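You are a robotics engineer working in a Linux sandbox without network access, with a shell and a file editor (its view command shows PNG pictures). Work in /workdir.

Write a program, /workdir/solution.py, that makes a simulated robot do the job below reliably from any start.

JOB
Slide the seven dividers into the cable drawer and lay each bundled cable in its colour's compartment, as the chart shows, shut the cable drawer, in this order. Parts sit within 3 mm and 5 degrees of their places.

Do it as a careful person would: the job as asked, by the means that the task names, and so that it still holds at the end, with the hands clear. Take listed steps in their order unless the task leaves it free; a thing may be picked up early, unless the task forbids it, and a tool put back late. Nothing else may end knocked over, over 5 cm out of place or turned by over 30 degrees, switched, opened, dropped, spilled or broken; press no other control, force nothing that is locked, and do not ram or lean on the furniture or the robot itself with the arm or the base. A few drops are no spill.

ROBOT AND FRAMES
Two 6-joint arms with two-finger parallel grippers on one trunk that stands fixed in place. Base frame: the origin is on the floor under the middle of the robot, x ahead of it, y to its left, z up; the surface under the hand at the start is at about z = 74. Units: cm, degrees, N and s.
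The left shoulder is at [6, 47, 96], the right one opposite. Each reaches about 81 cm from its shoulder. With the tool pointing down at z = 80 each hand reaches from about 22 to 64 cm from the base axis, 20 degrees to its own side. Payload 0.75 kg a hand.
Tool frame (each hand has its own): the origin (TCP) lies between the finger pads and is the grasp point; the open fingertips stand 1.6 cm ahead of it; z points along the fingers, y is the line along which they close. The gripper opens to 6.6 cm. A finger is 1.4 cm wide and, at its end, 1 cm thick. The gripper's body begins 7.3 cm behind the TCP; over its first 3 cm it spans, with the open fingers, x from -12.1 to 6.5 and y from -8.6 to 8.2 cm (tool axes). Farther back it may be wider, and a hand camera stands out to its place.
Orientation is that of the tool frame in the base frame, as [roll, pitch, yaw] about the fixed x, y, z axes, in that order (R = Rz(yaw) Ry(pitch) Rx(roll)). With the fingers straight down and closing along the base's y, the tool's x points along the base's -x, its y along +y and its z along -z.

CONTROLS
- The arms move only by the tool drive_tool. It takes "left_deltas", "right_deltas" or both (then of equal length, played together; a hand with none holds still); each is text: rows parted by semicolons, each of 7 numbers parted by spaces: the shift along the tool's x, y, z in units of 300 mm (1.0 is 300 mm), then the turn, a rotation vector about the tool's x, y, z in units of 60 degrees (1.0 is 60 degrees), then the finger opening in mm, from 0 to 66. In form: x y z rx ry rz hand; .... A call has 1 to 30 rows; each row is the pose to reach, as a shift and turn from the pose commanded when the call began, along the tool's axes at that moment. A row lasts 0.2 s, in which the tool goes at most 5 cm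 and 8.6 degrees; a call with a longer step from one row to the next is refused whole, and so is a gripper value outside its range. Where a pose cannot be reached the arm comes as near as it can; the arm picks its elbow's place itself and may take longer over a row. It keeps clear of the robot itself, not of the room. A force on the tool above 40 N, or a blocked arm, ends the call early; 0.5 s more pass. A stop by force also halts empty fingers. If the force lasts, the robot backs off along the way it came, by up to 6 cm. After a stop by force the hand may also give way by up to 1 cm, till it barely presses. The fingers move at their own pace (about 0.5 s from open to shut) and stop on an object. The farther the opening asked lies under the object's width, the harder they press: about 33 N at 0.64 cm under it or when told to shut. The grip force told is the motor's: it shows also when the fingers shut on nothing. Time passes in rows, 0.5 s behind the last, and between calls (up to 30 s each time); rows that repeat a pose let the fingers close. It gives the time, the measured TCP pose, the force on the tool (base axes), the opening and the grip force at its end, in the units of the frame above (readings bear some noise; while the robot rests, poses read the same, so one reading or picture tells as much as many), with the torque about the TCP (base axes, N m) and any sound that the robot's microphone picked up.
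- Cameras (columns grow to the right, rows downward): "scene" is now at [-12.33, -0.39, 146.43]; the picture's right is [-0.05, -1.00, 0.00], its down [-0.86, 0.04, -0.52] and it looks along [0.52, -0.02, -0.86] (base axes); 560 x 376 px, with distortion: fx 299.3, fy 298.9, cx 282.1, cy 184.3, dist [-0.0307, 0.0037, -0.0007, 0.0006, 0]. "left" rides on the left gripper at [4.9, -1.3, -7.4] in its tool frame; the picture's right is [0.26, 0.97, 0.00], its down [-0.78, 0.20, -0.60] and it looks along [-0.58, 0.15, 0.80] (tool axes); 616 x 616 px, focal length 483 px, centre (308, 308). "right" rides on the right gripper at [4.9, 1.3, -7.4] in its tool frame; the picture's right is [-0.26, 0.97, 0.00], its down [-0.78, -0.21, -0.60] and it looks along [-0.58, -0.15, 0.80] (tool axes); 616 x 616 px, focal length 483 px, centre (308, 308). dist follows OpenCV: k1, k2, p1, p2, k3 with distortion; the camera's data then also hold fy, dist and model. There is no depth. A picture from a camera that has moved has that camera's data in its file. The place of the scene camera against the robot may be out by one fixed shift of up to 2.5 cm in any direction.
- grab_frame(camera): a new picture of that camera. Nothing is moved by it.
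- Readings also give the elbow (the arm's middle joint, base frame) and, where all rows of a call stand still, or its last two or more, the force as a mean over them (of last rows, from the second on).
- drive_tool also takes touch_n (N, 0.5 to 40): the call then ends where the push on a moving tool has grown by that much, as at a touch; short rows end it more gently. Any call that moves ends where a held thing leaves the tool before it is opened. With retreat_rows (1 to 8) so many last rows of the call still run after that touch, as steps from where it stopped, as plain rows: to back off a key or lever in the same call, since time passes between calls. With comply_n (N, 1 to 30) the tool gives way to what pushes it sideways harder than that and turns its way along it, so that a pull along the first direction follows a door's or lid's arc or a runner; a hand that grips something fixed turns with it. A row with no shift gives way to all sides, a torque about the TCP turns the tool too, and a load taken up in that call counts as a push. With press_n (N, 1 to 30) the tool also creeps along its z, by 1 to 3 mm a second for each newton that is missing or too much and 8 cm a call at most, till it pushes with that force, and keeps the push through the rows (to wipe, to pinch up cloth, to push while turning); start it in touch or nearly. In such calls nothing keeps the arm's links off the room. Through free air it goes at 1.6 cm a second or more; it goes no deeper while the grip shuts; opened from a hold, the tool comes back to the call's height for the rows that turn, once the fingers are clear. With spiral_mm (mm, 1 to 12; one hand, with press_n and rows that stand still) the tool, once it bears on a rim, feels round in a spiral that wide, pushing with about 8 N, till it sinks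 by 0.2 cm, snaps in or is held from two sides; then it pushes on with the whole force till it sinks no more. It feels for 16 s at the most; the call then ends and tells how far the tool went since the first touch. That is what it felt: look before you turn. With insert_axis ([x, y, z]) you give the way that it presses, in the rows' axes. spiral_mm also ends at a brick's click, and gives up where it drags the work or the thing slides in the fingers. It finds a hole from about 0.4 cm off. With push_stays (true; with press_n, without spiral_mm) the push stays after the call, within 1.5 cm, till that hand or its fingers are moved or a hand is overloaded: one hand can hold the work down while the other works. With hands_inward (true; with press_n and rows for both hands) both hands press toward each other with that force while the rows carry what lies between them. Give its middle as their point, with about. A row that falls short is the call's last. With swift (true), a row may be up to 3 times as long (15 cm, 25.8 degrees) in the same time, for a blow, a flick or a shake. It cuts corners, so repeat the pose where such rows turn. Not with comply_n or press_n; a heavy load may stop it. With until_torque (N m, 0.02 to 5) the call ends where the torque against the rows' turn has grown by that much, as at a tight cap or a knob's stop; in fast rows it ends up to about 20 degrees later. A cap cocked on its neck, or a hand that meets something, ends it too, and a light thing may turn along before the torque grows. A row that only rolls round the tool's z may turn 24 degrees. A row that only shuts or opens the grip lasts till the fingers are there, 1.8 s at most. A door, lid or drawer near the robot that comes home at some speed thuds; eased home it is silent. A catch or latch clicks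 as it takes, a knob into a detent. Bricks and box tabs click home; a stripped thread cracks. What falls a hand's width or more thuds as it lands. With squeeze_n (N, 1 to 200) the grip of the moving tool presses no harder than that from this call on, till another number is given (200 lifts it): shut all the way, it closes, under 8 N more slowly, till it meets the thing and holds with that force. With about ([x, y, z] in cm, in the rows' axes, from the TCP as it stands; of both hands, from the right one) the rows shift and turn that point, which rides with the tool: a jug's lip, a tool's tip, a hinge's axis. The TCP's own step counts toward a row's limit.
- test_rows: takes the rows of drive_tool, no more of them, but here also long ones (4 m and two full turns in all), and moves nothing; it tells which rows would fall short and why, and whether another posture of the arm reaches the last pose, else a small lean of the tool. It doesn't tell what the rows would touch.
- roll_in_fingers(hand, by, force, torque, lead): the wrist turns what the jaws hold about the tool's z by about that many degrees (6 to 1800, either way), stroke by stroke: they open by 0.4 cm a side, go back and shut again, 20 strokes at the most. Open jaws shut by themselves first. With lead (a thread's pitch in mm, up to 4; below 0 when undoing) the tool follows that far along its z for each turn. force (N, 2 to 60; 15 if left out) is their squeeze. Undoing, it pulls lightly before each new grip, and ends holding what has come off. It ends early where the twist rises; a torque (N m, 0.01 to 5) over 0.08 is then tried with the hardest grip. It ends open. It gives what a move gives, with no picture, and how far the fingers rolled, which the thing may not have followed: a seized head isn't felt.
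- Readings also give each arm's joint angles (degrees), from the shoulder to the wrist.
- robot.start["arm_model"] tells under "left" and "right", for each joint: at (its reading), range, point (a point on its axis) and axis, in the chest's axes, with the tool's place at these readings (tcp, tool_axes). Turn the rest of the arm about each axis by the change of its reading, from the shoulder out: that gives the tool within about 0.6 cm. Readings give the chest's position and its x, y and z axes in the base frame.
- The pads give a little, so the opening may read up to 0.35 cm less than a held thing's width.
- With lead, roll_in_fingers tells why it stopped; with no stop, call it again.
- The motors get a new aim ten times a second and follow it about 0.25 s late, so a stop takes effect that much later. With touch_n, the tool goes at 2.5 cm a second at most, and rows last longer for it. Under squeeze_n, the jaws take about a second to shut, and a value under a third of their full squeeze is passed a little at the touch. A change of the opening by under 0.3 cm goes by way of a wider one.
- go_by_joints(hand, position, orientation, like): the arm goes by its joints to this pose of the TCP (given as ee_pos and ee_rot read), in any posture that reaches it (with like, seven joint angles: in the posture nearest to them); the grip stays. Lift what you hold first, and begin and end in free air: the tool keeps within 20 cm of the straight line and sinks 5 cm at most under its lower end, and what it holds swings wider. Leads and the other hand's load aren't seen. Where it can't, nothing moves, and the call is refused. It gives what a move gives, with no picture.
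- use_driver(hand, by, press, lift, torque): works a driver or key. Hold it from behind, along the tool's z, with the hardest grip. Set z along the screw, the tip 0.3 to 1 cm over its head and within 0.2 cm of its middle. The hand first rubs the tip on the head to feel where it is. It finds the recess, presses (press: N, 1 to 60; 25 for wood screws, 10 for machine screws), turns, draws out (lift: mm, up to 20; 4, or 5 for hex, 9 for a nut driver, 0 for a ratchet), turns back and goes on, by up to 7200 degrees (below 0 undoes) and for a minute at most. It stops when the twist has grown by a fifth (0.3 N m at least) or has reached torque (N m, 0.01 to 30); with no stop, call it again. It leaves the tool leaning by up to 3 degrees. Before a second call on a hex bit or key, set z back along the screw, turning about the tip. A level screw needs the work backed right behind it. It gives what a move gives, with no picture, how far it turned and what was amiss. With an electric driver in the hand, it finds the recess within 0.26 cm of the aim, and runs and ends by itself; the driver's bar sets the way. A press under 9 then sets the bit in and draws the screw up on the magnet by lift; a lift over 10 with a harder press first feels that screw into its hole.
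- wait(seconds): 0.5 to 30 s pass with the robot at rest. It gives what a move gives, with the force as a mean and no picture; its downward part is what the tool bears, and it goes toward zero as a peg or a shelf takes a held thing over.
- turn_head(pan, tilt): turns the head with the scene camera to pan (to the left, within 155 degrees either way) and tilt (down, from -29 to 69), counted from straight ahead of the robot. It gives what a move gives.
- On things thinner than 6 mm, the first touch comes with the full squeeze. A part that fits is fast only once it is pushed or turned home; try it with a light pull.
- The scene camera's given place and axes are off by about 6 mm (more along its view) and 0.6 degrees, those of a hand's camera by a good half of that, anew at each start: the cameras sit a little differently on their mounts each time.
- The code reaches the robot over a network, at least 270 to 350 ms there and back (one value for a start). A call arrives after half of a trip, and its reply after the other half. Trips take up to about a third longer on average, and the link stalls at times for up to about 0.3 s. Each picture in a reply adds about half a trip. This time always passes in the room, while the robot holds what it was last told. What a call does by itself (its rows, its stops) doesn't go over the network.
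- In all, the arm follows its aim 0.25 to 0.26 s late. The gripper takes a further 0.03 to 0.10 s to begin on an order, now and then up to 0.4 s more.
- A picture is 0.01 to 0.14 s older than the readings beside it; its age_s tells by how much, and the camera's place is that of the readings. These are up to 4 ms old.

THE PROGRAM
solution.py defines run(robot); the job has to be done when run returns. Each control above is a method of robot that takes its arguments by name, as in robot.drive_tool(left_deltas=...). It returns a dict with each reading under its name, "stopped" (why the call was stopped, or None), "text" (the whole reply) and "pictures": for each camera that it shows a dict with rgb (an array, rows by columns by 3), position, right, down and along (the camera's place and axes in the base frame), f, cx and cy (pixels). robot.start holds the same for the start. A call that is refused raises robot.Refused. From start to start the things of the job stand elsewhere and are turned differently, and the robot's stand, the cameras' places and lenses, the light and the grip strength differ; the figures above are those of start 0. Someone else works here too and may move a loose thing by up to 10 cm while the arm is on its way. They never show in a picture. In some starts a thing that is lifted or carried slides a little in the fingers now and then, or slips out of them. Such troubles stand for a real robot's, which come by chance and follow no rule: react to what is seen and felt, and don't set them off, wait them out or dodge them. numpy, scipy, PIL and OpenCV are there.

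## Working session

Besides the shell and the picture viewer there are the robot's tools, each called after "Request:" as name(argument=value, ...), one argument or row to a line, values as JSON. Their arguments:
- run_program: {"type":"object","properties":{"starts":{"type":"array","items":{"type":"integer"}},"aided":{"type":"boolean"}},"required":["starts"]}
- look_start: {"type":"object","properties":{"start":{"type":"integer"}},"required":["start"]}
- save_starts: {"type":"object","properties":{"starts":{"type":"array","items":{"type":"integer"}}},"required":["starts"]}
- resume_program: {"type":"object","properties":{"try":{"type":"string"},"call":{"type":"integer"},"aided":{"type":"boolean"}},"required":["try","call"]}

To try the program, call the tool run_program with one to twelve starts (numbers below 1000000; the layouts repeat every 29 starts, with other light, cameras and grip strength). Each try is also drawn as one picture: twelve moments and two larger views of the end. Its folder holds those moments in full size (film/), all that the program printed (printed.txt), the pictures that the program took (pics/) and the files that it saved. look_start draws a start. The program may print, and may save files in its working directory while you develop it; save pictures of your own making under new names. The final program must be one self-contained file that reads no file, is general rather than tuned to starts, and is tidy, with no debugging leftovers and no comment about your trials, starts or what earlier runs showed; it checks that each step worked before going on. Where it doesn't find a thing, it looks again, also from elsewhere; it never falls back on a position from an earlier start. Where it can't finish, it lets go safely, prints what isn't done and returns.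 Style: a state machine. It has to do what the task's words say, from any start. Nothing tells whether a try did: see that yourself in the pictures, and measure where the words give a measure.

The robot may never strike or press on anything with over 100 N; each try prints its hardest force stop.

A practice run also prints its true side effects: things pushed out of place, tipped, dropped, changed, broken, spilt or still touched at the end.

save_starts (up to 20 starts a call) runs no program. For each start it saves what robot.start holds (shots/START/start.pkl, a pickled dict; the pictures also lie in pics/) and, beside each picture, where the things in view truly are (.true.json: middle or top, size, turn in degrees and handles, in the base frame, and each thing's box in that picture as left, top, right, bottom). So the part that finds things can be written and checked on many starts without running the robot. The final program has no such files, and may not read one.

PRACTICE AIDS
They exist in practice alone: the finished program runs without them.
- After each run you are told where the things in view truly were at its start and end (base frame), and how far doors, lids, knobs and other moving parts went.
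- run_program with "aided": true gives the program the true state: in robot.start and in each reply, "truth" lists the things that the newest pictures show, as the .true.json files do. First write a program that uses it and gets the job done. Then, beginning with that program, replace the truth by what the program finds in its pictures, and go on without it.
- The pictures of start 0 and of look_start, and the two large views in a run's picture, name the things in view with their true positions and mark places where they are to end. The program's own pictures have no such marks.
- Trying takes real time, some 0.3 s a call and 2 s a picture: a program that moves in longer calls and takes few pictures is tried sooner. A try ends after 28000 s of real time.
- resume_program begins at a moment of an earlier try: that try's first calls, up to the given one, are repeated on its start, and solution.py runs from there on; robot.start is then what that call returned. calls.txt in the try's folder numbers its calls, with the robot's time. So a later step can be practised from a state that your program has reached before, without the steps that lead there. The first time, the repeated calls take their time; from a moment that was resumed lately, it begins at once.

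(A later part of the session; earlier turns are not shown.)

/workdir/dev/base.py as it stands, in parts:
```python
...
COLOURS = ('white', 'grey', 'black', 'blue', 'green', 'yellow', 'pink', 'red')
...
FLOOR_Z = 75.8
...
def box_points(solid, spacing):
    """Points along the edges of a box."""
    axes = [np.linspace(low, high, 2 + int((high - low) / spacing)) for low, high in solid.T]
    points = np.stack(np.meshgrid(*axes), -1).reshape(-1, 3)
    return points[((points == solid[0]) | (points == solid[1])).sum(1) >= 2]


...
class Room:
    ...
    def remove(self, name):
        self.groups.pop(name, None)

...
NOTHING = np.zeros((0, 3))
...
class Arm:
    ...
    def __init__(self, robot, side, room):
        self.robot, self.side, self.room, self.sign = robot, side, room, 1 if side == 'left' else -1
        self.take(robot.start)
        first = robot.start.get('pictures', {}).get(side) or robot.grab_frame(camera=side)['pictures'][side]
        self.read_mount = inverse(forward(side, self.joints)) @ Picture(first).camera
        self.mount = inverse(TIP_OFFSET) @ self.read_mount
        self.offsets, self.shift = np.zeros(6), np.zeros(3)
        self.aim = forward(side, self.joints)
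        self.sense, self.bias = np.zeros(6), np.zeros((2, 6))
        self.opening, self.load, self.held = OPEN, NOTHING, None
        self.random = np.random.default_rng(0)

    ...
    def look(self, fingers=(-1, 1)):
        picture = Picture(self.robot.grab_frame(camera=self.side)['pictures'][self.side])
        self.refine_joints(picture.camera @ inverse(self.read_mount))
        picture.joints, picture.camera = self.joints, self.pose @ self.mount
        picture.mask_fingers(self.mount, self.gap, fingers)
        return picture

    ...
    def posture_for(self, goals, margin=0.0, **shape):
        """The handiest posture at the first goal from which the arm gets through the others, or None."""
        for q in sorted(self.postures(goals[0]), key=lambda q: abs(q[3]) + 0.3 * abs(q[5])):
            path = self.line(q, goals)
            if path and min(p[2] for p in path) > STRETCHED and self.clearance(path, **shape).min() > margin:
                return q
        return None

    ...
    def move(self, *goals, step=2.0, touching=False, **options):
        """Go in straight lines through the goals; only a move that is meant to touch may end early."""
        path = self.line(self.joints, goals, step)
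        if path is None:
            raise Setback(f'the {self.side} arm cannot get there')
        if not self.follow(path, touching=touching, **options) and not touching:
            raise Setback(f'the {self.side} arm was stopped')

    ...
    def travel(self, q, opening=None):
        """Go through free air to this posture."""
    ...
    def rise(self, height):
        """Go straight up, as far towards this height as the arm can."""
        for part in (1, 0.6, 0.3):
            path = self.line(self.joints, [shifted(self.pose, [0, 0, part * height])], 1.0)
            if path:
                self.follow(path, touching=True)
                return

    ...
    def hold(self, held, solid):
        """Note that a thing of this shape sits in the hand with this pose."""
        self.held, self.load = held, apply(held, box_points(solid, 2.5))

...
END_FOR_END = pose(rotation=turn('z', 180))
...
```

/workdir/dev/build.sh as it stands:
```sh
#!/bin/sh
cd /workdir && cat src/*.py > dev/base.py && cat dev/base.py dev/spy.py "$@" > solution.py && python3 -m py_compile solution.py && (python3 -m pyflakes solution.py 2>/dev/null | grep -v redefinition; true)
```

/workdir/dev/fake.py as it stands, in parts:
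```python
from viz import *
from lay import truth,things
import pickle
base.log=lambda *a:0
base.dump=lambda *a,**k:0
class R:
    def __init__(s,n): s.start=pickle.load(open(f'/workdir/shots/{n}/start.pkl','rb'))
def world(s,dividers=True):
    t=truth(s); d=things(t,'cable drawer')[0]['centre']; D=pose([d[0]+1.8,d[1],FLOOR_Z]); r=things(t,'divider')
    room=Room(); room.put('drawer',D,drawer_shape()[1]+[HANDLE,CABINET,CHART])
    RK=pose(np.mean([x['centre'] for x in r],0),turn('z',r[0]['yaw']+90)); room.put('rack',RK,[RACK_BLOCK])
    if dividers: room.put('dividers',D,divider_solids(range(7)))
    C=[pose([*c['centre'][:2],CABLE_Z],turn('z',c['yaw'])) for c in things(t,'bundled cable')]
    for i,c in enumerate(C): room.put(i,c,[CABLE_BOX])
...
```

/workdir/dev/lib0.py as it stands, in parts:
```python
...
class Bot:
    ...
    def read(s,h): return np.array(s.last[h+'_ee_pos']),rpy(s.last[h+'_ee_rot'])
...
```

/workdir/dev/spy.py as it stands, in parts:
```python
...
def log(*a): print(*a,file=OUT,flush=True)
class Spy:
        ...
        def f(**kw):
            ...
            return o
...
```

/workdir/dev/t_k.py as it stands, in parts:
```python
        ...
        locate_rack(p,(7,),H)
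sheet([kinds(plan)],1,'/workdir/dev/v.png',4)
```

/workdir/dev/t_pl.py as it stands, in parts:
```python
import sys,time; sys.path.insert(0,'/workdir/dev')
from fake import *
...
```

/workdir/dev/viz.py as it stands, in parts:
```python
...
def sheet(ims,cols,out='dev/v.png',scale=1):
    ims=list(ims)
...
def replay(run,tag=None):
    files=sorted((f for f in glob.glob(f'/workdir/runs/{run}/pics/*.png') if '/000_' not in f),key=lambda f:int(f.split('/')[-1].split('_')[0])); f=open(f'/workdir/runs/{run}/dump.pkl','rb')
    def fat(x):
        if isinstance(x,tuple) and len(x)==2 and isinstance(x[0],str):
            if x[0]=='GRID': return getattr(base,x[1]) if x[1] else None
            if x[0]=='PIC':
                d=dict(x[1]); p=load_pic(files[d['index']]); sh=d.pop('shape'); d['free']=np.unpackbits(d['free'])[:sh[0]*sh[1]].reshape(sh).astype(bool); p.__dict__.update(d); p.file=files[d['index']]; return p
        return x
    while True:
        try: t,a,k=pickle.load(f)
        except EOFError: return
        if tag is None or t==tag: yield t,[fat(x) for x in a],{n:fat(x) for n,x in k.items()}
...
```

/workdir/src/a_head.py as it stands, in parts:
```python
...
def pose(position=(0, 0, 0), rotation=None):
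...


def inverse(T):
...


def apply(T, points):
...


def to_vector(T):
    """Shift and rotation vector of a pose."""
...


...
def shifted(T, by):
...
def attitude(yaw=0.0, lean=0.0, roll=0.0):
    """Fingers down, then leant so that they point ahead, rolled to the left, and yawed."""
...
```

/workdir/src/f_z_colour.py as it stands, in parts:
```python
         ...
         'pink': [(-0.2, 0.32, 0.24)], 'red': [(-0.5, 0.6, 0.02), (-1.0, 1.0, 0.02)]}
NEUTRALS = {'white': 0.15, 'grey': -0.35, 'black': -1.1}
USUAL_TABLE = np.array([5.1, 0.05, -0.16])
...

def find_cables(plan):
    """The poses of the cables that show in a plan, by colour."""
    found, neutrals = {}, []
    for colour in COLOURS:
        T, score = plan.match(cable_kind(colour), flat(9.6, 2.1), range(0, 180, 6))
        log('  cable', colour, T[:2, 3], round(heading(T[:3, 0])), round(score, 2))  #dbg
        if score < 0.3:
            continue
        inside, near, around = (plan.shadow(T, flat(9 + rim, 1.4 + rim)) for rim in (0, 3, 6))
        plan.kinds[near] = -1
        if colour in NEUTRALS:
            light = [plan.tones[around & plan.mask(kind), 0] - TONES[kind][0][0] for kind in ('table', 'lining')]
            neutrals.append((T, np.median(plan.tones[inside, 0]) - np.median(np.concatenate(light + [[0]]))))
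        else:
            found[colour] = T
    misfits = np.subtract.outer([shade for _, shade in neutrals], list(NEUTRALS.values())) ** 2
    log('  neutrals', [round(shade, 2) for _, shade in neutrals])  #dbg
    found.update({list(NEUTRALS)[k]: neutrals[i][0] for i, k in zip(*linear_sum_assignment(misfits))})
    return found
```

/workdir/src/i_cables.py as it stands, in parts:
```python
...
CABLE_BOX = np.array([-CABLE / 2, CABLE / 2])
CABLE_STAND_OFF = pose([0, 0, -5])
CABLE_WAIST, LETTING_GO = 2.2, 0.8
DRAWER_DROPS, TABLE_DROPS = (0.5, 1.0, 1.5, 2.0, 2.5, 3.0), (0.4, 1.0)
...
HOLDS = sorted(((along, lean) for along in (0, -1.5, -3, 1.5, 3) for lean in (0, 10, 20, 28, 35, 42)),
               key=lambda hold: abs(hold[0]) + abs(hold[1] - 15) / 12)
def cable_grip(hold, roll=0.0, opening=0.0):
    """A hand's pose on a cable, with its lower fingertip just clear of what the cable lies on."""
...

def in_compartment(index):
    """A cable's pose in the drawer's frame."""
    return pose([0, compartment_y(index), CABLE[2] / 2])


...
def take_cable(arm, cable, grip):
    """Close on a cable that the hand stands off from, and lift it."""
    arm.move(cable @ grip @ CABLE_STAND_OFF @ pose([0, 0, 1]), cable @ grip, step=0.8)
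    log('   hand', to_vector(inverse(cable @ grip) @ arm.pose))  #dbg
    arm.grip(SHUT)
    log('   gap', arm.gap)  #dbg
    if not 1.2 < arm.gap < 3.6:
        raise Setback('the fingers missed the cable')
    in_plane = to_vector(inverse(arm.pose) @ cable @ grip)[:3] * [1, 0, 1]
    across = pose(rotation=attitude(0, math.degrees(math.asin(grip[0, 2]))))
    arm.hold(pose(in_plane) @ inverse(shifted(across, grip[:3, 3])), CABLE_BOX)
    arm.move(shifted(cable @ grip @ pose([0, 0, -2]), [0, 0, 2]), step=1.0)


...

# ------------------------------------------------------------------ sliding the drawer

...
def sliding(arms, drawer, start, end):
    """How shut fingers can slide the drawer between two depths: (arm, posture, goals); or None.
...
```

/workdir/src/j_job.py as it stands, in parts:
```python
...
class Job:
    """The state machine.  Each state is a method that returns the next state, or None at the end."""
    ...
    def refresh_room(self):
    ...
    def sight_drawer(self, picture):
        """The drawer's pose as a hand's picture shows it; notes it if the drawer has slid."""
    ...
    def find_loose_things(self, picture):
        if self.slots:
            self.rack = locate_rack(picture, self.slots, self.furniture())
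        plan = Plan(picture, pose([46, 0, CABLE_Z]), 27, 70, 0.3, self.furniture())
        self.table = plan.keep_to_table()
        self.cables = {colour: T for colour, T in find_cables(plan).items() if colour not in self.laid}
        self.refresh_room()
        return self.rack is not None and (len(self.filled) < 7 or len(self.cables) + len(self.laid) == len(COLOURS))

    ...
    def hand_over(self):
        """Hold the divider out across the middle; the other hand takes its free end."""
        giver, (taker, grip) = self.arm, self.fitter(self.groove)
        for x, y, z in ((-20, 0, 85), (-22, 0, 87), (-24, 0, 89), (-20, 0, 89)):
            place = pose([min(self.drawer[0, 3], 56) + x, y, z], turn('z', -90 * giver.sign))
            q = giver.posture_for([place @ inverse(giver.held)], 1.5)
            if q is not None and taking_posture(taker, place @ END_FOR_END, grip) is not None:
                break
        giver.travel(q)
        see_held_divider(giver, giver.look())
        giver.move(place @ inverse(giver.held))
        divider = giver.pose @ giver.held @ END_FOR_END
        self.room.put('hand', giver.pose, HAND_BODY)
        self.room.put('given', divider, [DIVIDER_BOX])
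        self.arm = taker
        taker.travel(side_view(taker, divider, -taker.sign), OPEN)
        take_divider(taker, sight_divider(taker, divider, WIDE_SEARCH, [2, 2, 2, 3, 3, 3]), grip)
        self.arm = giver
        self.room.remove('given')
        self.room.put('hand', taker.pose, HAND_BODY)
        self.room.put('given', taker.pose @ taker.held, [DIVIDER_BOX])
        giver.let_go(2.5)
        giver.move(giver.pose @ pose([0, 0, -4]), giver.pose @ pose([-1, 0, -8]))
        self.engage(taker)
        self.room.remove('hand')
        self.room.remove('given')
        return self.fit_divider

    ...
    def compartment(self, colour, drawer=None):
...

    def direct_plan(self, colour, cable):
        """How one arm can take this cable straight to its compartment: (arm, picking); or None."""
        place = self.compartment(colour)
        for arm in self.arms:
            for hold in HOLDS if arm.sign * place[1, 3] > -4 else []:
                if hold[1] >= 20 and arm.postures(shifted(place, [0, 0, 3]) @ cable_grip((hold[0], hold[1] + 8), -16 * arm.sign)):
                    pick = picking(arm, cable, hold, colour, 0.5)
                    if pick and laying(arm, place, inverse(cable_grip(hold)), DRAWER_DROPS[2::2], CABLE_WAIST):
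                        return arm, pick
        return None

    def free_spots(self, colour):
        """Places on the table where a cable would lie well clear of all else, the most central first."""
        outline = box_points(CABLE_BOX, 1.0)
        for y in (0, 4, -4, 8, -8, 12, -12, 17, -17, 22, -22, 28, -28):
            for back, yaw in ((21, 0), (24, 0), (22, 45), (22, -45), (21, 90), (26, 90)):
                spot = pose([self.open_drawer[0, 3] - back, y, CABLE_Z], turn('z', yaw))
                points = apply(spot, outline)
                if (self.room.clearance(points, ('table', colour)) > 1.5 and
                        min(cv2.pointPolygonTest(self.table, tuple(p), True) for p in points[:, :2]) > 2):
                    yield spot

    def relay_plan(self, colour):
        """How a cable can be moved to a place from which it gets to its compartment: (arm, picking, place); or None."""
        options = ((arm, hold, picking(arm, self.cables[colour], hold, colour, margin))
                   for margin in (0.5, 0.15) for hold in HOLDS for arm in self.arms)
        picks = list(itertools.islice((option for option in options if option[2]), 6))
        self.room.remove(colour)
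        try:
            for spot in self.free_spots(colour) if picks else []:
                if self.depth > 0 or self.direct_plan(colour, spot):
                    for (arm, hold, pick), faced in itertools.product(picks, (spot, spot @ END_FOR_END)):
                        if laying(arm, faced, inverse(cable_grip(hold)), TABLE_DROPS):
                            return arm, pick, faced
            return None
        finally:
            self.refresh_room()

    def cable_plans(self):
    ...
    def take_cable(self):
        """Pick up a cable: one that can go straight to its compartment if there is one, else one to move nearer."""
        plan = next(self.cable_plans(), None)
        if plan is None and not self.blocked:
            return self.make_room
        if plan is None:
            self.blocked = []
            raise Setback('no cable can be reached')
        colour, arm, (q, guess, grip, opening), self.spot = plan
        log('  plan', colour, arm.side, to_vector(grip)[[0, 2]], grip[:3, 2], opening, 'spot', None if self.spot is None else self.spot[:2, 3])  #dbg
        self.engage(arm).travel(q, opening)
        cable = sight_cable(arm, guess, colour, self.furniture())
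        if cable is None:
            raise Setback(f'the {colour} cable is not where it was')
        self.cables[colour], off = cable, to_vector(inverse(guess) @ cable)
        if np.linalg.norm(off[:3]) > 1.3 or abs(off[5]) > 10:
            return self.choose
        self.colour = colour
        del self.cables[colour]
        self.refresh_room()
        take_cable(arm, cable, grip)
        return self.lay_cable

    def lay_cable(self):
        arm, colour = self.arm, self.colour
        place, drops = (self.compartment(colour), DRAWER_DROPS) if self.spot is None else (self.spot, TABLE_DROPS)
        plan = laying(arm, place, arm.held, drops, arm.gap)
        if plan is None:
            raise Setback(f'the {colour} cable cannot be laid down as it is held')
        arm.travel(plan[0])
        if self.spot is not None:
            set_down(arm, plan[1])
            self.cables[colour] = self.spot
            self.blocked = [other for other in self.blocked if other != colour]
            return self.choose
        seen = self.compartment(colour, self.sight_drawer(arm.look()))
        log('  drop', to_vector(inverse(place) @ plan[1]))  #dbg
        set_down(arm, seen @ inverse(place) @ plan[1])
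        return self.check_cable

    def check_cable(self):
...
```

Request:
run_program(
  starts=[3,4],
  aided=true,
)

```text
start 3: the program ran to its end; ended at 303 s after 109 calls; force stops 0; side effects: none; picture: runs/018_start3/film.png
truly, at the start (base frame, cm): divider middle [38.2, -16.9, 76.6], turned -81.0 degrees; divider middle [38.6, -19.9, 76.6], turned -81.0 degrees; divider middle [39.1, -23.0, 76.6], turned -81.0 degrees; divider middle [39.6, -26.1, 76.6], turned -81.0 degrees; divider middle [40.0, -29.1, 76.6], turned -81.0 degrees; divider middle [40.5, -32.2, 76.6], turned -81.0 degrees; divider middle [41.0, -35.3, 76.6], turned -81.0 degrees; bundled cable middle [40.1, 3.8, 75.1], turned -90.0 degrees; bundled cable middle [43.0, -10.2, 75.1], turned -2.0 degrees; bundled cable middle [40.2, 54.4, 75.1], turned -166.0 degrees; bundled cable middle [30.7, -5.8, 75.1], turned -84.0 degrees; bundled cable middle [46.2, 17.8, 75.1], turned 0.0 degrees; bundled cable middle [38.9, 40.3, 75.1], turned -14.0 degrees; bundled cable middle [33.8, 16.6, 75.1], turned 176.0 degrees; bundled cable middle [43.3, 30.2, 75.1], turned -36.0 degrees; cable drawer middle [58.4, 8.5, 77.1], slid to 17.0 (shut 0.0, open 17.0)
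truly, at the end (base frame, cm): divider middle [38.2, -16.9, 76.6], turned -81.0 degrees; divider middle [38.6, -19.9, 76.6], turned -81.0 degrees; divider middle [39.1, -23.0, 76.6], turned -81.0 degrees; divider middle [39.6, -26.1, 76.6], turned -81.0 degrees; divider middle [40.0, -29.1, 76.6], turned -81.0 degrees; divider middle [40.5, -32.2, 76.6], turned -81.0 degrees; divider middle [41.0, -35.3, 76.6], turned -81.0 degrees; bundled cable middle [60.1, 29.3, 76.9], turned 0.0 degrees; bundled cable middle [43.6, -13.0, 75.1], turned 4.0 degrees; bundled cable middle [60.3, 17.9, 76.9], turned -180.0 degrees; bundled cable middle [60.0, 11.4, 76.9], turned -4.0 degrees; bundled cable middle [60.5, 4.9, 76.9], turned -2.0 degrees; bundled cable middle [38.9, 40.3, 75.1], turned -14.0 degrees; bundled cable middle [33.8, 16.6, 75.1], turned 176.0 degrees; bundled cable middle [43.3, 30.2, 75.1], turned -36.0 degrees; cable drawer middle [58.6, 8.5, 77.1], slid to 16.79 (shut 0.0, open 17.0)
truly, parts that move: cable drawer slides from 0 (shut) to 170 (open) mm: 170 at the start, 167.9 to 170 on the way, 167.9 at the end
take_cable: the fingers missed the cable
take_cable: the left hand lost what it held
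lay_cable: the left arm finds no free way
take_cable: the green cable is not where it was
Not done: the grey cable, the yellow cable, the pink cable, the red cable, shutting the drawer

start 4: the program ran to its end; ended at 207 s after 74 calls; force stops 0; side effects: none; picture: runs/018_start4/film.png
truly, at the start (base frame, cm): divider middle [36.8, -29.1, 76.6], turned -83.0 degrees; divider middle [37.2, -32.2, 76.6], turned -83.0 degrees; divider middle [37.6, -35.2, 76.6], turned -83.0 degrees; divider middle [37.9, -38.3, 76.6], turned -83.0 degrees; divider middle [38.3, -41.4, 76.6], turned -83.0 degrees; divider middle [38.7, -44.5, 76.6], turned -83.0 degrees; divider middle [39.1, -47.5, 76.6], turned -83.0 degrees; bundled cable middle [44.4, -12.8, 75.1], turned 176.0 degrees; bundled cable middle [49.3, -25.7, 75.1], turned 94.0 degrees; bundled cable middle [45.3, 37.5, 75.1], turned -130.0 degrees; bundled cable middle [36.5, -21.9, 75.1], turned 172.0 degrees; bundled cable middle [38.4, 12.3, 75.1], turned 44.0 degrees; bundled cable middle [35.3, 24.1, 75.1], turned -1.0 degrees; bundled cable middle [38.8, -4.4, 75.1], turned -163.0 degrees; bundled cable middle [49.5, 7.6, 75.1], turned 91.0 degrees; cable drawer middle [58.4, -11.5, 77.1], slid to 17.0 (shut 0.0, open 17.0)
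truly, at the end (base frame, cm): divider middle [36.8, -29.1, 76.6], turned -83.0 degrees; divider middle [37.2, -32.2, 76.6], turned -83.0 degrees; divider middle [37.6, -35.2, 76.6], turned -83.0 degrees; divider middle [37.9, -38.3, 76.6], turned -83.0 degrees; divider middle [38.3, -41.4, 76.6], turned -83.0 degrees; divider middle [38.7, -44.5, 76.6], turned -83.0 degrees; divider middle [39.1, -47.5, 76.6], turned -83.0 degrees; bundled cable middle [44.3, -13.9, 75.1], turned -174.0 degrees; bundled cable middle [49.3, -25.7, 75.1], turned 94.0 degrees; bundled cable middle [45.3, 37.5, 75.1], turned -130.0 degrees; bundled cable middle [60.0, -5.9, 77.0], turned 1.0 degrees; bundled cable middle [38.4, 12.3, 75.1], turned 44.0 degrees; bundled cable middle [35.3, 24.1, 75.1], turned -1.0 degrees; bundled cable middle [38.8, -4.4, 75.1], turned -163.0 degrees; bundled cable middle [49.5, 7.6, 75.1], turned 91.0 degrees; cable drawer middle [58.4, -11.5, 77.1], slid to 17.0 (shut 0.0, open 17.0)
truly, parts that move: cable drawer slides from 0 (shut) to 170 (open) mm: 170 at the start, 170 to 170 on the way, 170 at the end
take_cable: the fingers missed the cable
check_cable: the blue cable does not lie in its compartment
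survey: not everything is in sight
survey: not everything is in sight
Not done: the white cable, the grey cable, the black cable, the blue cable, the green cable, the yellow cable, the pink cable, the red cable, shutting the drawer
```

```bash
cd /workdir && grep -v '^  cable\|^choose' runs/018_start3/log.txt | cut -c1-190; echo; grep -v '^  cable\|^choose' runs/018_start4/log.txt | cut -c1-190 | head -50
```

```text
survey 0 0
  drawer 0.55508935 [58.05  9.04 75.02] 1531 0.9497518610421837
  chart 201 87 [0.02 0.21 0.21 0.24 0.31 0.21 0.22 0.23]
  rack [ 37.28 -25.68] 7.999999999999997 0.73681325
  neutrals [np.float64(-0.17), np.float64(0.03), np.float64(-1.05)]
calibrate 4 8.9
  calibrated 6 [0.22 0.2  0.04 0.1  0.11 0.14] [ 0.32  0.07 -0.09 -1.89  0.29  1.6 ] [-1.94  0.88  0.08]
  calibrated 6 [0.21 0.2  0.04 0.1  0.11 0.14] [ 0.32  0.06 -0.09 -1.9   0.29  1.61] [-1.94  0.88  0.08]
calibrate 16 40.5
  calibrated 6 [0.41 0.1  0.02 0.28 0.22 0.15] [ 0.89  0.29 -0.17 -2.31  0.09 -1.98] [-2.11  0.66  0.17]
  calibrated 6 [0.41 0.1  0.02 0.28 0.21 0.15] [ 0.89  0.28 -0.17 -2.32  0.09 -1.99] [-2.11  0.66  0.16]
take_cable 29 73.7
  plan white left [ 0.   -0.43] [ 0.34  0.   -0.94] 5.4 spot None
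  sight white 32 [0.4 0.  0. ] 0.81 true [-0.59  0.04 -0.05 -0.13  2.3 ]
   hand [ 0.23  0.22 -0.06 -0.44  0.42  0.28]
   gap 1.95
lay_cable 35 96.9
  drawer not fitted
  drop [0. 0. 1. 0. 0. 0.]
   lowered [ 0.05 -0.12  0.01 -0.08  0.31  0.27] 1.95
check_cable 40 111.5
  drawer off [ 0.01 -0.04  0.03  0.1   0.2   0.24] 200
  CABLE white left [ 0.1  0.  -1. ] 0.35 true [-0.4  -0.2  -0.05  0.    2.3 ]
take_cable 42 113.5
  plan grey left [0.   0.36] [ 0.34 -0.35 -0.87] 4.2 spot None
  sight grey 44 [-0.2 -0.1 -2. ] 0.79 true [ 0.1   0.09 -0.05 -0.13  2.3 ]
   hand [-0.12 -0.24 -0.12 -0.01 -0.44  0.29]
   gap 0.0
SETBACK take_cable the fingers missed the cable 46
recover 46 124.8
survey 49 131.6
  neutrals [np.float64(-0.21), np.float64(-1.02)]
take_cable 52 138.9
  plan black left [ 0.   -0.43] [ 0.34  0.   -0.94] 5.4 spot None
  sight black 54 [ 0.3 -0.2 -3. ] 0.68 true [-0.41 -0.01 -0.05 -1.13  2.4 ]
   hand [-0.03 -0.37  0.02  0.62 -0.21 -0.11]
   gap 1.93
lay_cable 57 155.4
  drawer not fitted
  drop [0. 0. 1. 0. 0. 0.]
   lowered [ 0.21  0.08  0.23  0.26 -0.13  0.38] 1.93
check_cable 62 168.6
  drawer off [-0.07 -0.05  0.03  0.05  0.12  0.09] 191
  CABLE black left [0.  0.4 2. ] 0.41 true [-0.1   0.4  -0.05  0.    2.4 ]
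take_cable 64 170.7
  plan blue left [ 0.   -0.43] [ 0.34  0.   -0.94] 5.4 spot None
  sight blue 66 [ 0.1 -0.2 -3. ] 0.74 true [-0.63  0.19 -0.05 -3.13  2.3 ]
   hand [ 0.31  0.49 -0.03 -0.26  0.38 -0.34]
   gap 1.95
lay_cable 69 183.0
  drawer not fitted
  drop [0. 0. 1. 0. 0. 0.]
   lowered [ 0.04 -0.03  0.16  0.37  0.04 -0.21] 1.95
check_cable 74 195.3
  drawer off [-0.15 -0.05  0.09  0.05  0.3   0.12] 178
  CABLE blue left [ 0.3 -0.2 -2. ] 0.64 true [-0.4  -0.1  -0.05 -4.    2.3 ]
take_cable 76 197.6
  plan green left [0.   0.36] [ 0.34 -0.35 -0.87] 4.2 spot None
  sight green 78 [-0.3 -0.1  0. ] 0.66 true [ 0.17  0.18 -0.05 -0.13  2.3 ]
   hand [ 0.15  0.2  -0.1  -0.08  0.12 -0.65]
   gap 1.54
   !! 81 drive_tool .9] stopped in row 3 (left hand): the held thing left the tool; the commanded pose is now the measured one
SETBACK take_cable the left hand lost what it held 81
recover 81 209.9
survey 84 216.0
  neutrals [np.float64(-0.18)]
take_cable 87 221.6
  plan green left [ 0.   -0.31] [ 0.57  0.   -0.82] 4.4 spot None
  sight green 89 [0.3 0.1 0. ] 0.78 true [ 0.04  0.08 -0.05 -1.13  2.3 ]
   hand [-0.15  0.02  0.12 -0.08 -0.3   0.18]
   gap 1.95
lay_cable 92 239.5
SETBACK lay_cable the left arm finds no free way 92
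recover 92 239.5
survey 94 255.3
  neutrals [np.float64(-0.2)]
  neutrals [np.float64(-0.21)]
lay_cable 99 267.4
  drawer not fitted
  drop [0.  0.  1.5 0.  0.  0. ]
   lowered [ 0.19 -0.66  0.84 -0.82 -0.96 -0.22] 1.95
check_cable 104 285.4
  drawer off [ 0.03 -0.05  0.09  0.02  0.29  0.11] 184
  CABLE green left [-0.1 -0.6 -1. ] 0.76 true [ 0.3  -0.6  -0.05 -2.    2.3 ]
take_cable 106 287.3
  plan green left [ 0.   -0.43] [ 0.34  0.   -0.94] 5.4 spot None
  sight green 108 [8.6 6.9 5. ] 0.03 true [-38.58 -15.29  -0.05 -67.13   2.3 ]
SETBACK take_cable the green cable is not where it was 108
give_up 108 298.2

survey 0 0
  drawer 0.6159766 [ 59.14 -13.73  76.05] 1444 0.8957816377171216
  chart 201 87 [0.12 0.12 0.15 0.13 0.18 0.12 0.14 0.15]
  rack [ 36.4 -40.2] 4.0 0.8552056
  neutrals [np.float64(0.13), np.float64(-0.21), np.float64(-1.04)]
calibrate 4 9.0
  calibrated 6 [0.2  0.13 0.06 0.04 0.09 0.16] [-0.32  0.04 -0.31 -1.7  -1.13  1.59] [-0.7  -1.4  -0.16]
  calibrated 6 [0.2  0.13 0.03 0.05 0.24 0.18] [-0.37  0.05 -0.24 -1.75 -1.12  1.5 ] [-0.63 -1.39 -0.07]
calibrate 16 37.9
  calibrated 6 [0.12 0.2  0.06 0.08 0.08 0.07] [-1.01 -0.26  0.    1.64 -1.33  2.49] [-1.87 -1.76 -0.17]
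  calibrated 6 [0.12 0.19 0.06 0.07 0.08 0.07] [-1.01 -0.26  0.01  1.64 -1.33  2.49] [-1.87 -1.76 -0.18]
take_cable 29 74.5
  plan white left [-1.5   0.47] [ 0.57 -0.31 -0.76] 4.2 spot None
  sight white 32 [ 0.1  0.  -1. ] 0.83 true [-0.39  0.11 -0.05  2.36  2.3 ]
   hand [ 0.22 -0.65 -0.31  0.53 -0.31  0.81]
   gap 0.01
SETBACK take_cable the fingers missed the cable 34
recover 34 96.4
survey 37 102.7
  neutrals [np.float64(0.14), np.float64(-0.19), np.float64(-1.05)]
take_cable 40 110.8
  plan blue right [ 0.   -0.43] [ 0.34  0.   -0.94] 5.4 spot None
  sight blue 42 [ 0.2 -0.1 -3. ] 0.68 true [-0.3  -0.06 -0.05  0.36  2.3 ]
   hand [ 0.11 -0.07 -0.2  -0.04  0.09  0.37]
   gap 1.99
lay_cable 45 130.6
  drawer not fitted
  drop [ 0.  0.  2.  8. -0.  0.]
   lowered [ 0.27  0.3   0.46  0.2  -0.5   0.2 ] 1.99
check_cable 51 148.4
  drawer off [-0.02 -0.01 -0.06 -0.31 -0.19  0.08] 192
  CABLE blue right [-0.2  2.7  1. ] 0.46 true [-0.2   2.6   0.05  1.    3.5 ]
SETBACK check_cable the blue cable does not lie in its compartment 53
recover 53 150.7
survey 55 154.7
  neutrals [np.float64(0.15), np.float64(-0.21), np.float64(-1.04)]
  neutrals [np.float64(-0.29), np.float64(0.09), np.float64(0.18)]
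  neutrals [np.float64(-0.2), np.float64(0.12), np.float64(-1.11)]
  neutrals [np.float64(-0.26), np.float64(0.14), np.float64(-1.06)]
SETBACK survey not everything is in sight 64
recover 64 178.9
survey 66 186.1
  neutrals [np.float64(0.15), np.float64(-0.22), np.float64(-1.05)]
  neutrals [np.float64(-0.27), np.float64(0.1), np.float64(-1.04)]
  neutrals [np.float64(0.12), np.float64(-0.22), np.float64(-1.1)]
  neutrals [np.float64(-0.26), np.float64(0.13), np.float64(-1.06)]
SETBACK survey not everything is in sight 74
give_up 74 206.8
```

```bash
cd /workdir && ls runs/018_start4/pics | sed -n 14,24p | tr '\n' ' '; cat > dev/t_v.py <<'E'
import sys; sys.path.insert(0,'/workdir/dev')
from viz import *
def files(run): return sorted((f for f in glob.glob(f'/workdir/runs/{run}/pics/*.png') if '/000_' not in f),key=lambda f:int(f.split('/')[-1].split('_')[0]))
def calls(run): return [int(l.split()[0].strip(':.')) for l in open(f'/workdir/runs/{run}/calls.txt') if 'grab_frame' in l]
ims=[]
for a in sys.argv[3:]:
    run,ns=a.split(':'); F=files(run); C=calls(run)
    for n in ns.split(','):
        i=min(range(len(C)),key=lambda i:abs(C[i]-int(n))); im=np.array(Image.open(F[i]).convert('RGB')); o=np.zeros((616,616,3),np.uint8); o[:im.shape[0],:im.shape[1]]=im
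        cv2.putText(o,f'{run[4:]} {C[i]}',(5,605),0,.8,(0,255,0),2); ims.append(o)
sheet(ims,int(sys.argv[1]),'/workdir/dev/v.png',float(sys.argv[2]))
E
head -5 runs/018_start4/calls.txt | cut -c1-150; python3 dev/t_v.py 4 .75 018_start4:42,48,53 018_start3:32,37,42,44,64
```

```text
013_left.png 015_left.json 015_left.png 018_left.json 018_left.png 020_left.json 020_left.png 024_right.json 024_right.png 027_right.json 027_right.png 1 4.5 s drive_tool
2 7.5 s drive_tool
3 9.0 s turn_head
4 9.4 s grab_frame
5 20.2 s drive_tool
```

View /workdir/dev/v.png

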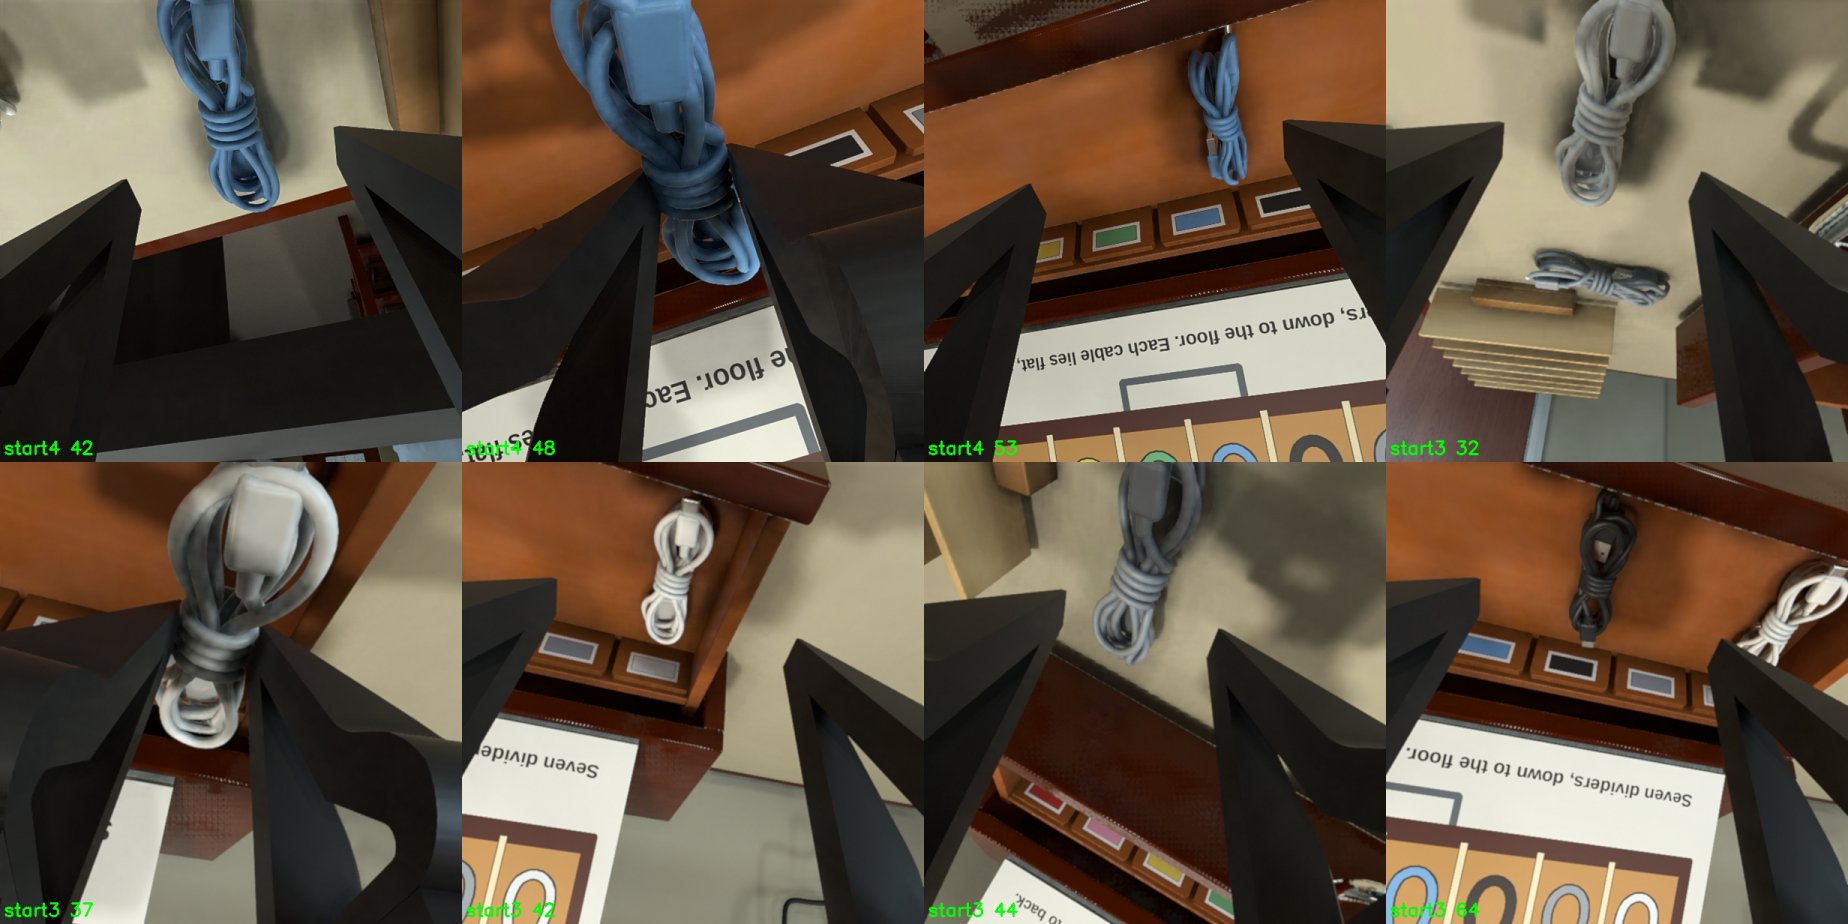

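```bash
cd /workdir && python3 - <<'E'
f='src/i_cables.py'; s=open(f).read()
a=s.index("CABLE_WAIST, LETTING_GO"); b=s.index("def in_compartment")
s=s[:a]+'''CABLE_WAIST, LETTING_GO = 2.0, 0.7
DRAWER_DROPS, TABLE_DROPS = (0.4, 0.7, 1.0, 1.3, 1.6, 2.0), (0.2, 0.8)


def cable_grips(arm, leans):
    """Poses of the hand on a cable's waist, the handiest first.  The fingertips reach below its widest part."""
    return [pose([0, 0, -0.5 + lean / 300], attitude(0, lean, -arm.sign * roll)) for roll in (0, 6, 12) for lean in leans]


def picking(arm, cable, grip, name, margin):
    """How the arm can pick up a cable with this grip: (posture, the cable's pose as faced, opening); or None."""
    for opening in (4.8, 3.7):
        for faced in (cable, cable @ END_FOR_END):
            hand = faced @ grip
            goals = [hand @ CABLE_STAND_OFF, hand, shifted(hand @ pose([0, 0, -2]), [0, 0, 2.5])]
            q = arm.posture_for(goals, margin, gap=opening, load=NOTHING, ignore=(name, 'table'))
            if q is not None:
                return q, faced, opening
    return None


def laying(arm, place, held, drops, width=CABLE_WAIST):
    """How the arm can lay a held cable in this place: (posture, the cable's pose when let go); or None."""
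    askew = (place @ inverse(held))[:3, 2] @ place[:3, 1]
    for drop in drops:
        let_go = place @ pose([0, 2 * askew, drop])
        goals = [shifted(let_go, [0, 0, rise]) @ inverse(held) for rise in (5.5 - drop, 0)]
        q = arm.posture_for(goals, 0.0, gap=width + LETTING_GO, load=apply(held, box_points(CABLE_BOX, 2.5)))
        if q is not None:
            return q, let_go
    return None


'''+s[b:]
a=s.index("    in_plane = to_vector(inverse(arm.pose) @ cable @ grip)"); b=s.index("# ------------------------------------------------------------------ sliding")
s=s[:a]+'''    arm.hold(pose(to_vector(inverse(arm.pose) @ cable @ grip)[:3] * [1, 0, 1]) @ inverse(grip), CABLE_BOX)
    arm.move(shifted(cable @ grip @ pose([0, 0, -2]), [0, 0, 2.5]), step=1.0)


def set_down(arm, let_go):
    """Lower the held cable to this pose, let go of it and rise."""
    goal = let_go @ inverse(arm.held)
    for height in (3.0, 1.2, 0.5):
        arm.move(shifted(goal, [0, 0, height]), step=0.6, touching=True)
    arm.move(goal, step=0.3, touching=True)
    log('   lowered', to_vector(inverse(let_go) @ arm.pose @ arm.held), arm.gap)  #dbg
    arm.let_go(arm.gap + LETTING_GO)
    log('   opened', arm.gap, arm.opening)  #dbg
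    arm.rise(5.5)


'''+s[b:]
s=s.replace("    arm.move(cable @ grip @ CABLE_STAND_OFF @ pose([0, 0, 1]), cable @ grip, step=0.8)\n","    arm.move(cable @ grip @ pose([0, 0, -4]), cable @ grip @ pose([0, 0, -1.5]), step=0.8)\n    arm.move(cable @ grip, step=0.5, touching=True)\n")
open(f,'w').write(s)

f='src/f_z_colour.py'; s=open(f).read()
s=s.replace('''def find_cables(plan):
    """The poses of the cables that show in a plan, by colour."""
    found, neutrals = {}, []
    for colour in COLOURS:
''','''def find_cables(plan, colours):
    """The poses of those of these cables that show in a plan, by colour."""
    found, neutrals = {}, []
    for colour in colours:
''').replace('''    misfits = np.subtract.outer([shade for _, shade in neutrals], list(NEUTRALS.values())) ** 2
''','''    names = [colour for colour in colours if colour in NEUTRALS]
    misfits = np.abs(np.subtract.outer([shade for _, shade in neutrals], [NEUTRALS[name] for name in names]))
''').replace("found.update({list(NEUTRALS)[k]: neutrals[i][0] for i, k in zip(*linear_sum_assignment(misfits))})","found.update({names[k]: neutrals[i][0] for i, k in zip(*linear_sum_assignment(misfits ** 2)) if misfits[i, k] < 0.5})").replace("{'white': 0.15, 'grey': -0.35, 'black': -1.1}","{'white': 0.12, 'grey': -0.28, 'black': -1.1}").replace("round(shade, 2)","round(float(shade), 2)")
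open(f,'w').write(s)

f='src/j_job.py'; s=open(f).read()
s=s.replace("self.cables = {colour: T for colour, T in find_cables(plan).items() if colour not in self.laid}","self.cables = find_cables(plan, [colour for colour in COLOURS if colour not in self.laid])")
a=s.index("    def direct_plan"); b=s.index("    def free_spots")
s=s[:a]+'''    def direct_plan(self, colour, cable):
        """How one arm can take this cable straight to its compartment: (arm, grip, picking); or None."""
        place = self.compartment(colour)
        for arm in sorted(self.arms, key=lambda a: -a.sign * place[1, 3]):
            for grip in cable_grips(arm, (20, 26, 32, 38, 44)):
                if laying(arm, place, inverse(grip), DRAWER_DROPS[-1:]):
                    pick = picking(arm, cable, grip, colour, 0.5)
                    if pick:
                        return arm, grip, pick
        return None

'''+s[b:]
s=s.replace('''(arm, picking, place); or None."""
        options = ((arm, hold, picking(arm, self.cables[colour], hold, colour, margin))
                   for margin in (0.5, 0.15) for hold in HOLDS for arm in self.arms)
''','''(arm, grip, picking, place); or None."""
        options = ((arm, grip, picking(arm, self.cables[colour], grip, colour, 0.5))
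                   for arm in sorted(self.arms, key=lambda a: -a.sign * self.cables[colour][1, 3])
                   for grip in cable_grips(arm, (15, 5, 25, 35, 44)))
''').replace("for (arm, hold, pick), faced","for (arm, grip, pick), faced").replace("inverse(cable_grip(hold)), TABLE_DROPS","inverse(grip), TABLE_DROPS").replace("return arm, pick, faced","return arm, grip, pick, faced")
s=s.replace("colour, arm, (q, guess, grip, opening), self.spot = plan","colour, arm, grip, (q, guess, opening), self.spot = plan")
s=s.replace('''        arm.travel(plan[0])
        if self.spot is not None:
            set_down(arm, plan[1])
            self.cables[colour] = self.spot
            self.blocked = [other for other in self.blocked if other != colour]
            return self.choose
        seen = self.compartment(colour, self.sight_drawer(arm.look()))
        log('  drop', to_vector(inverse(place) @ plan[1]))  #dbg
        set_down(arm, seen @ inverse(place) @ plan[1])
        return self.check_cable
''','''        arm.travel(plan[0])
        log('  drop', to_vector(inverse(place) @ plan[1])[:3])  #dbg
        set_down(arm, plan[1])
        if self.spot is None:
            return self.check_cable
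        self.cables[colour] = self.spot
        self.blocked = [other for other in self.blocked if other != colour]
        return self.choose
''')
s=s.replace('''        self.room.remove('given')
        return self.survey
''','''        self.room.remove('given')
        return self.survey if all(arm.held is None for arm in self.arms) else self.choose
''')
open(f,'w').write(s)
E
dev/build.sh; cat >> dev/fake.py <<'E'
def fake_job(s):
    room,D,RK,C,arms=world(s); j=Job(R(s)); j.open_drawer=D; j.order=COLOURS; j.rack=RK; j.cables=dict(zip(COLOURS,C)); j.uncalibrated=[]
    j.table=np.float32([[D[0,3]-33,-100],[D[0,3]-33,100],[90,100],[90,-100]]); j.refresh_room(); return j
E
cat > dev/t_pl.py <<'E'
import sys,time; sys.path.insert(0,'/workdir/dev')
from fake import *
for s in range(int(sys.argv[1]),29,2):
    j=fake_job(s); j.filled=list(range(7)); j.slots=[]; o=[]; t0=time.time()
    for _ in range(25):
        j.refresh_room()
        if j.depth and not j.blocked: o.append('pull' if sliding(j.arms,j.open_drawer,8,-.8) else 'NOPULL'); j.depth=0; continue
        if not j.cables: break
        p=next(j.cable_plans(),None)
        if p is None:
            if j.blocked: o.append('FAIL'); break
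            o.append('push' if sliding(j.arms,j.open_drawer,0,8) else 'NOPUSH'); j.depth=8; j.blocked=list(j.cables); continue
        c,a,g,pk,spot=p
        if spot is None:
            l=laying(a,j.compartment(c),inverse(g),DRAWER_DROPS); o.append(f'{c[:3]}{np.degrees(np.arcsin(g[0,2])):.0f}{"r"*round(abs(g[1,2])*10)}:{l[1][2,3]-FLOOR_Z-1.15:.1f}'); del j.cables[c]
        else: j.cables[c]=spot; o.append('>'+c[:3]); j.blocked=[x for x in j.blocked if x!=c]
    print(s,*o,'shut' if sliding(j.arms,j.open_drawer,0,17.9) else 'NOSHUT',round(time.time()-t0),flush=True)
E
python3 dev/t_pl.py 0 > /tmp/a.txt & python3 dev/t_pl.py 1 > /tmp/b.txt; wait; cat /tmp/a.txt /tmp/b.txt | sort -n
```

```text
0 bla32:1.3 blu26:1.3 gre20:1.0 pin20:1.0 >gre gre20:1.0 >yel yel20:1.0 >red red20:1.0 push >whi NOPULL whi20:1.0 NOSHUT 28
1 whi20r:1.3 gre32:1.3 blu20:1.0 pin20:1.0 red20rr:1.6 >bla bla20:1.0 >yel yel20:1.0 push >gre NOPULL gre20:1.0 NOSHUT 17
2 whi20r:1.3 bla32:1.3 blu26:1.3 gre20rr:1.6 yel20:1.0 >gre gre20:1.0 >pin pin20:1.0 >red red20:1.0 NOSHUT 5
3 whi20:1.0 bla20:1.0 blu20:1.0 gre38:1.6 >gre gre20:1.0 >pin pin32:1.3 >red red20:1.0 push >yel NOPULL push >yel NOPULL push >yel NOPULL push >yel NOPULL push >yel NOPULL NOSHUT 28
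4 blu26:1.3 gre26:1.3 pin20:1.0 >whi whi26:1.3 >bla bla38r:2.0 >yel yel20:1.0 push >gre >red NOPULL gre44:2.0 red20r:1.3 NOSHUT 15
5 whi26:1.3 gre20r:1.3 bla20:1.0 blu20:1.0 gre38:1.6 >pin pin32:1.3 >red red20:1.0 push >yel NOPULL push >yel NOPULL push >yel NOPULL push >yel NOPULL push >yel NOPULL push NOSHUT 23
6 whi20:1.0 gre20rr:1.6 bla20:1.0 blu38:1.6 gre38:1.6 >pin pin32:1.3 push >yel >red NOPULL red20r:1.3 push >yel NOPULL push >yel NOPULL push >yel NOPULL push >yel NOPULL push NOSHUT 23
7 whi20:1.0 bla32:1.3 gre26:1.3 pin20:1.0 >gre gre20:1.0 >yel yel20:1.0 >red red20:1.0 push >blu NOPULL blu26:1.3 NOSHUT 15
8 whi20:1.0 bla26:1.3 blu20:1.0 gre38:1.6 >gre gre20:1.0 >yel yel20:1.0 >pin pin20:1.0 >red red20:1.0 NOSHUT 4
9 whi20:1.0 bla32:1.3 blu26:1.3 gre20:1.0 >gre gre20:1.0 >yel yel20:1.0 >red red20:1.0 push >pin NOPULL pin20:1.0 NOSHUT 11
10 whi20:1.0 gre26:1.3 bla20:1.0 blu20:1.0 gre38:1.6 pin20:1.0 >yel yel20:1.0 >red red20:1.0 NOSHUT 2
11 whi20:1.0 gre20:1.0 bla20:1.0 blu20:1.0 gre20:1.0 yel26:1.3 pin38r:2.0 >red red20:1.0 NOSHUT 2
12 whi38:1.6 blu26:1.3 gre38r:2.0 pin20:1.0 >gre gre44:2.0 >bla bla38r:2.0 >yel yel20:1.0 >red red20:1.0 NOSHUT 4
13 whi26:1.3 blu26:1.3 gre20:1.0 pin20:1.0 >gre gre44:2.0 >bla bla38r:2.0 >yel yel20:1.0 >red red20:1.0 NOSHUT 6
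14 whi20:1.0 gre20:1.0 bla32:1.3 blu26:1.3 pin20:1.0 >gre gre20:1.0 >yel yel20:1.0 >red red20:1.0 NOSHUT 3
15 whi20:1.0 gre20:1.0 bla20:1.0 blu20:1.0 gre20:1.0 yel26:1.3 pin38r:2.0 >red red20:1.0 NOSHUT 2
16 whi20:1.0 gre20:1.0 bla32:1.3 blu26:1.3 gre32:1.3 yel32:1.3 >red red20:1.0 push >pin NOPULL pin20:1.0 NOSHUT 7
17 whi26:1.3 bla32:1.3 blu26:1.3 yel20:1.0 pin20:1.0 >gre gre20:1.0 >gre gre20:1.0 >red red20:1.0 NOSHUT 4
18 whi20:1.0 bla32:1.3 blu26:1.3 gre20:1.0 red20:1.0 >gre gre20:1.0 >yel yel20:1.0 >pin pin20:1.0 NOSHUT 4
19 whi20:1.0 bla20:1.0 blu20:1.0 gre38:1.6 >gre gre20:1.0 >yel yel20:1.0 >pin pin20:1.0 >red red20:1.0 NOSHUT 4
20 whi20:1.0 gre20:1.0 bla20:1.0 blu20:1.0 gre20:1.0 yel44:2.0 >pin pin20:1.0 >red red20:1.0 NOSHUT 2
21 whi20r:1.3 bla32:1.3 blu26:1.3 pin20:1.0 >gre gre20:1.0 >gre gre20:1.0 >yel yel20:1.0 >red red20:1.0 NOSHUT 6
22 whi20:1.0 bla32:1.3 blu26:1.3 pin20:1.0 red20:1.0 >gre gre20:1.0 >yel yel20:1.0 push >gre NOPULL gre20:1.0 NOSHUT 9
23 whi20:1.0 gre26:1.3 bla20:1.0 blu20:1.0 gre32r:1.6 >yel yel20:1.0 >red red20:1.0 push >pin NOPULL pin20:1.0 NOSHUT 6
24 whi20:1.0 gre20:1.0 bla20:1.0 blu20:1.0 gre38:1.6 push >yel >pin >red NOPULL pin26r:1.6 red20:1.0 push >yel NOPULL push >yel NOPULL push >yel NOPULL push >yel NOPULL push NOSHUT 23
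25 whi20r:1.3 bla32:1.3 blu26:1.3 pin20r:1.3 red32:1.3 >gre gre20:1.0 >gre gre20:1.0 >yel yel20:1.0 NOSHUT 5
26 whi32:1.3 gre20:1.0 bla20:1.0 blu20:1.0 gre26rr:2.0 >yel yel20:1.0 >pin pin20:1.0 >red red20:1.0 NOSHUT 5
27 whi26:1.3 blu26:1.3 gre20:1.0 pin20:1.0 >gre gre44:2.0 >bla bla38r:2.0 >yel yel20:1.0 >red red20:1.0 NOSHUT 5
28 whi26:1.3 bla26r:1.6 blu26:1.3 pin20:1.0 red26:1.3 >gre gre20:1.0 >gre gre20:1.0 >yel yel20:1.0 NOSHUT 4
```

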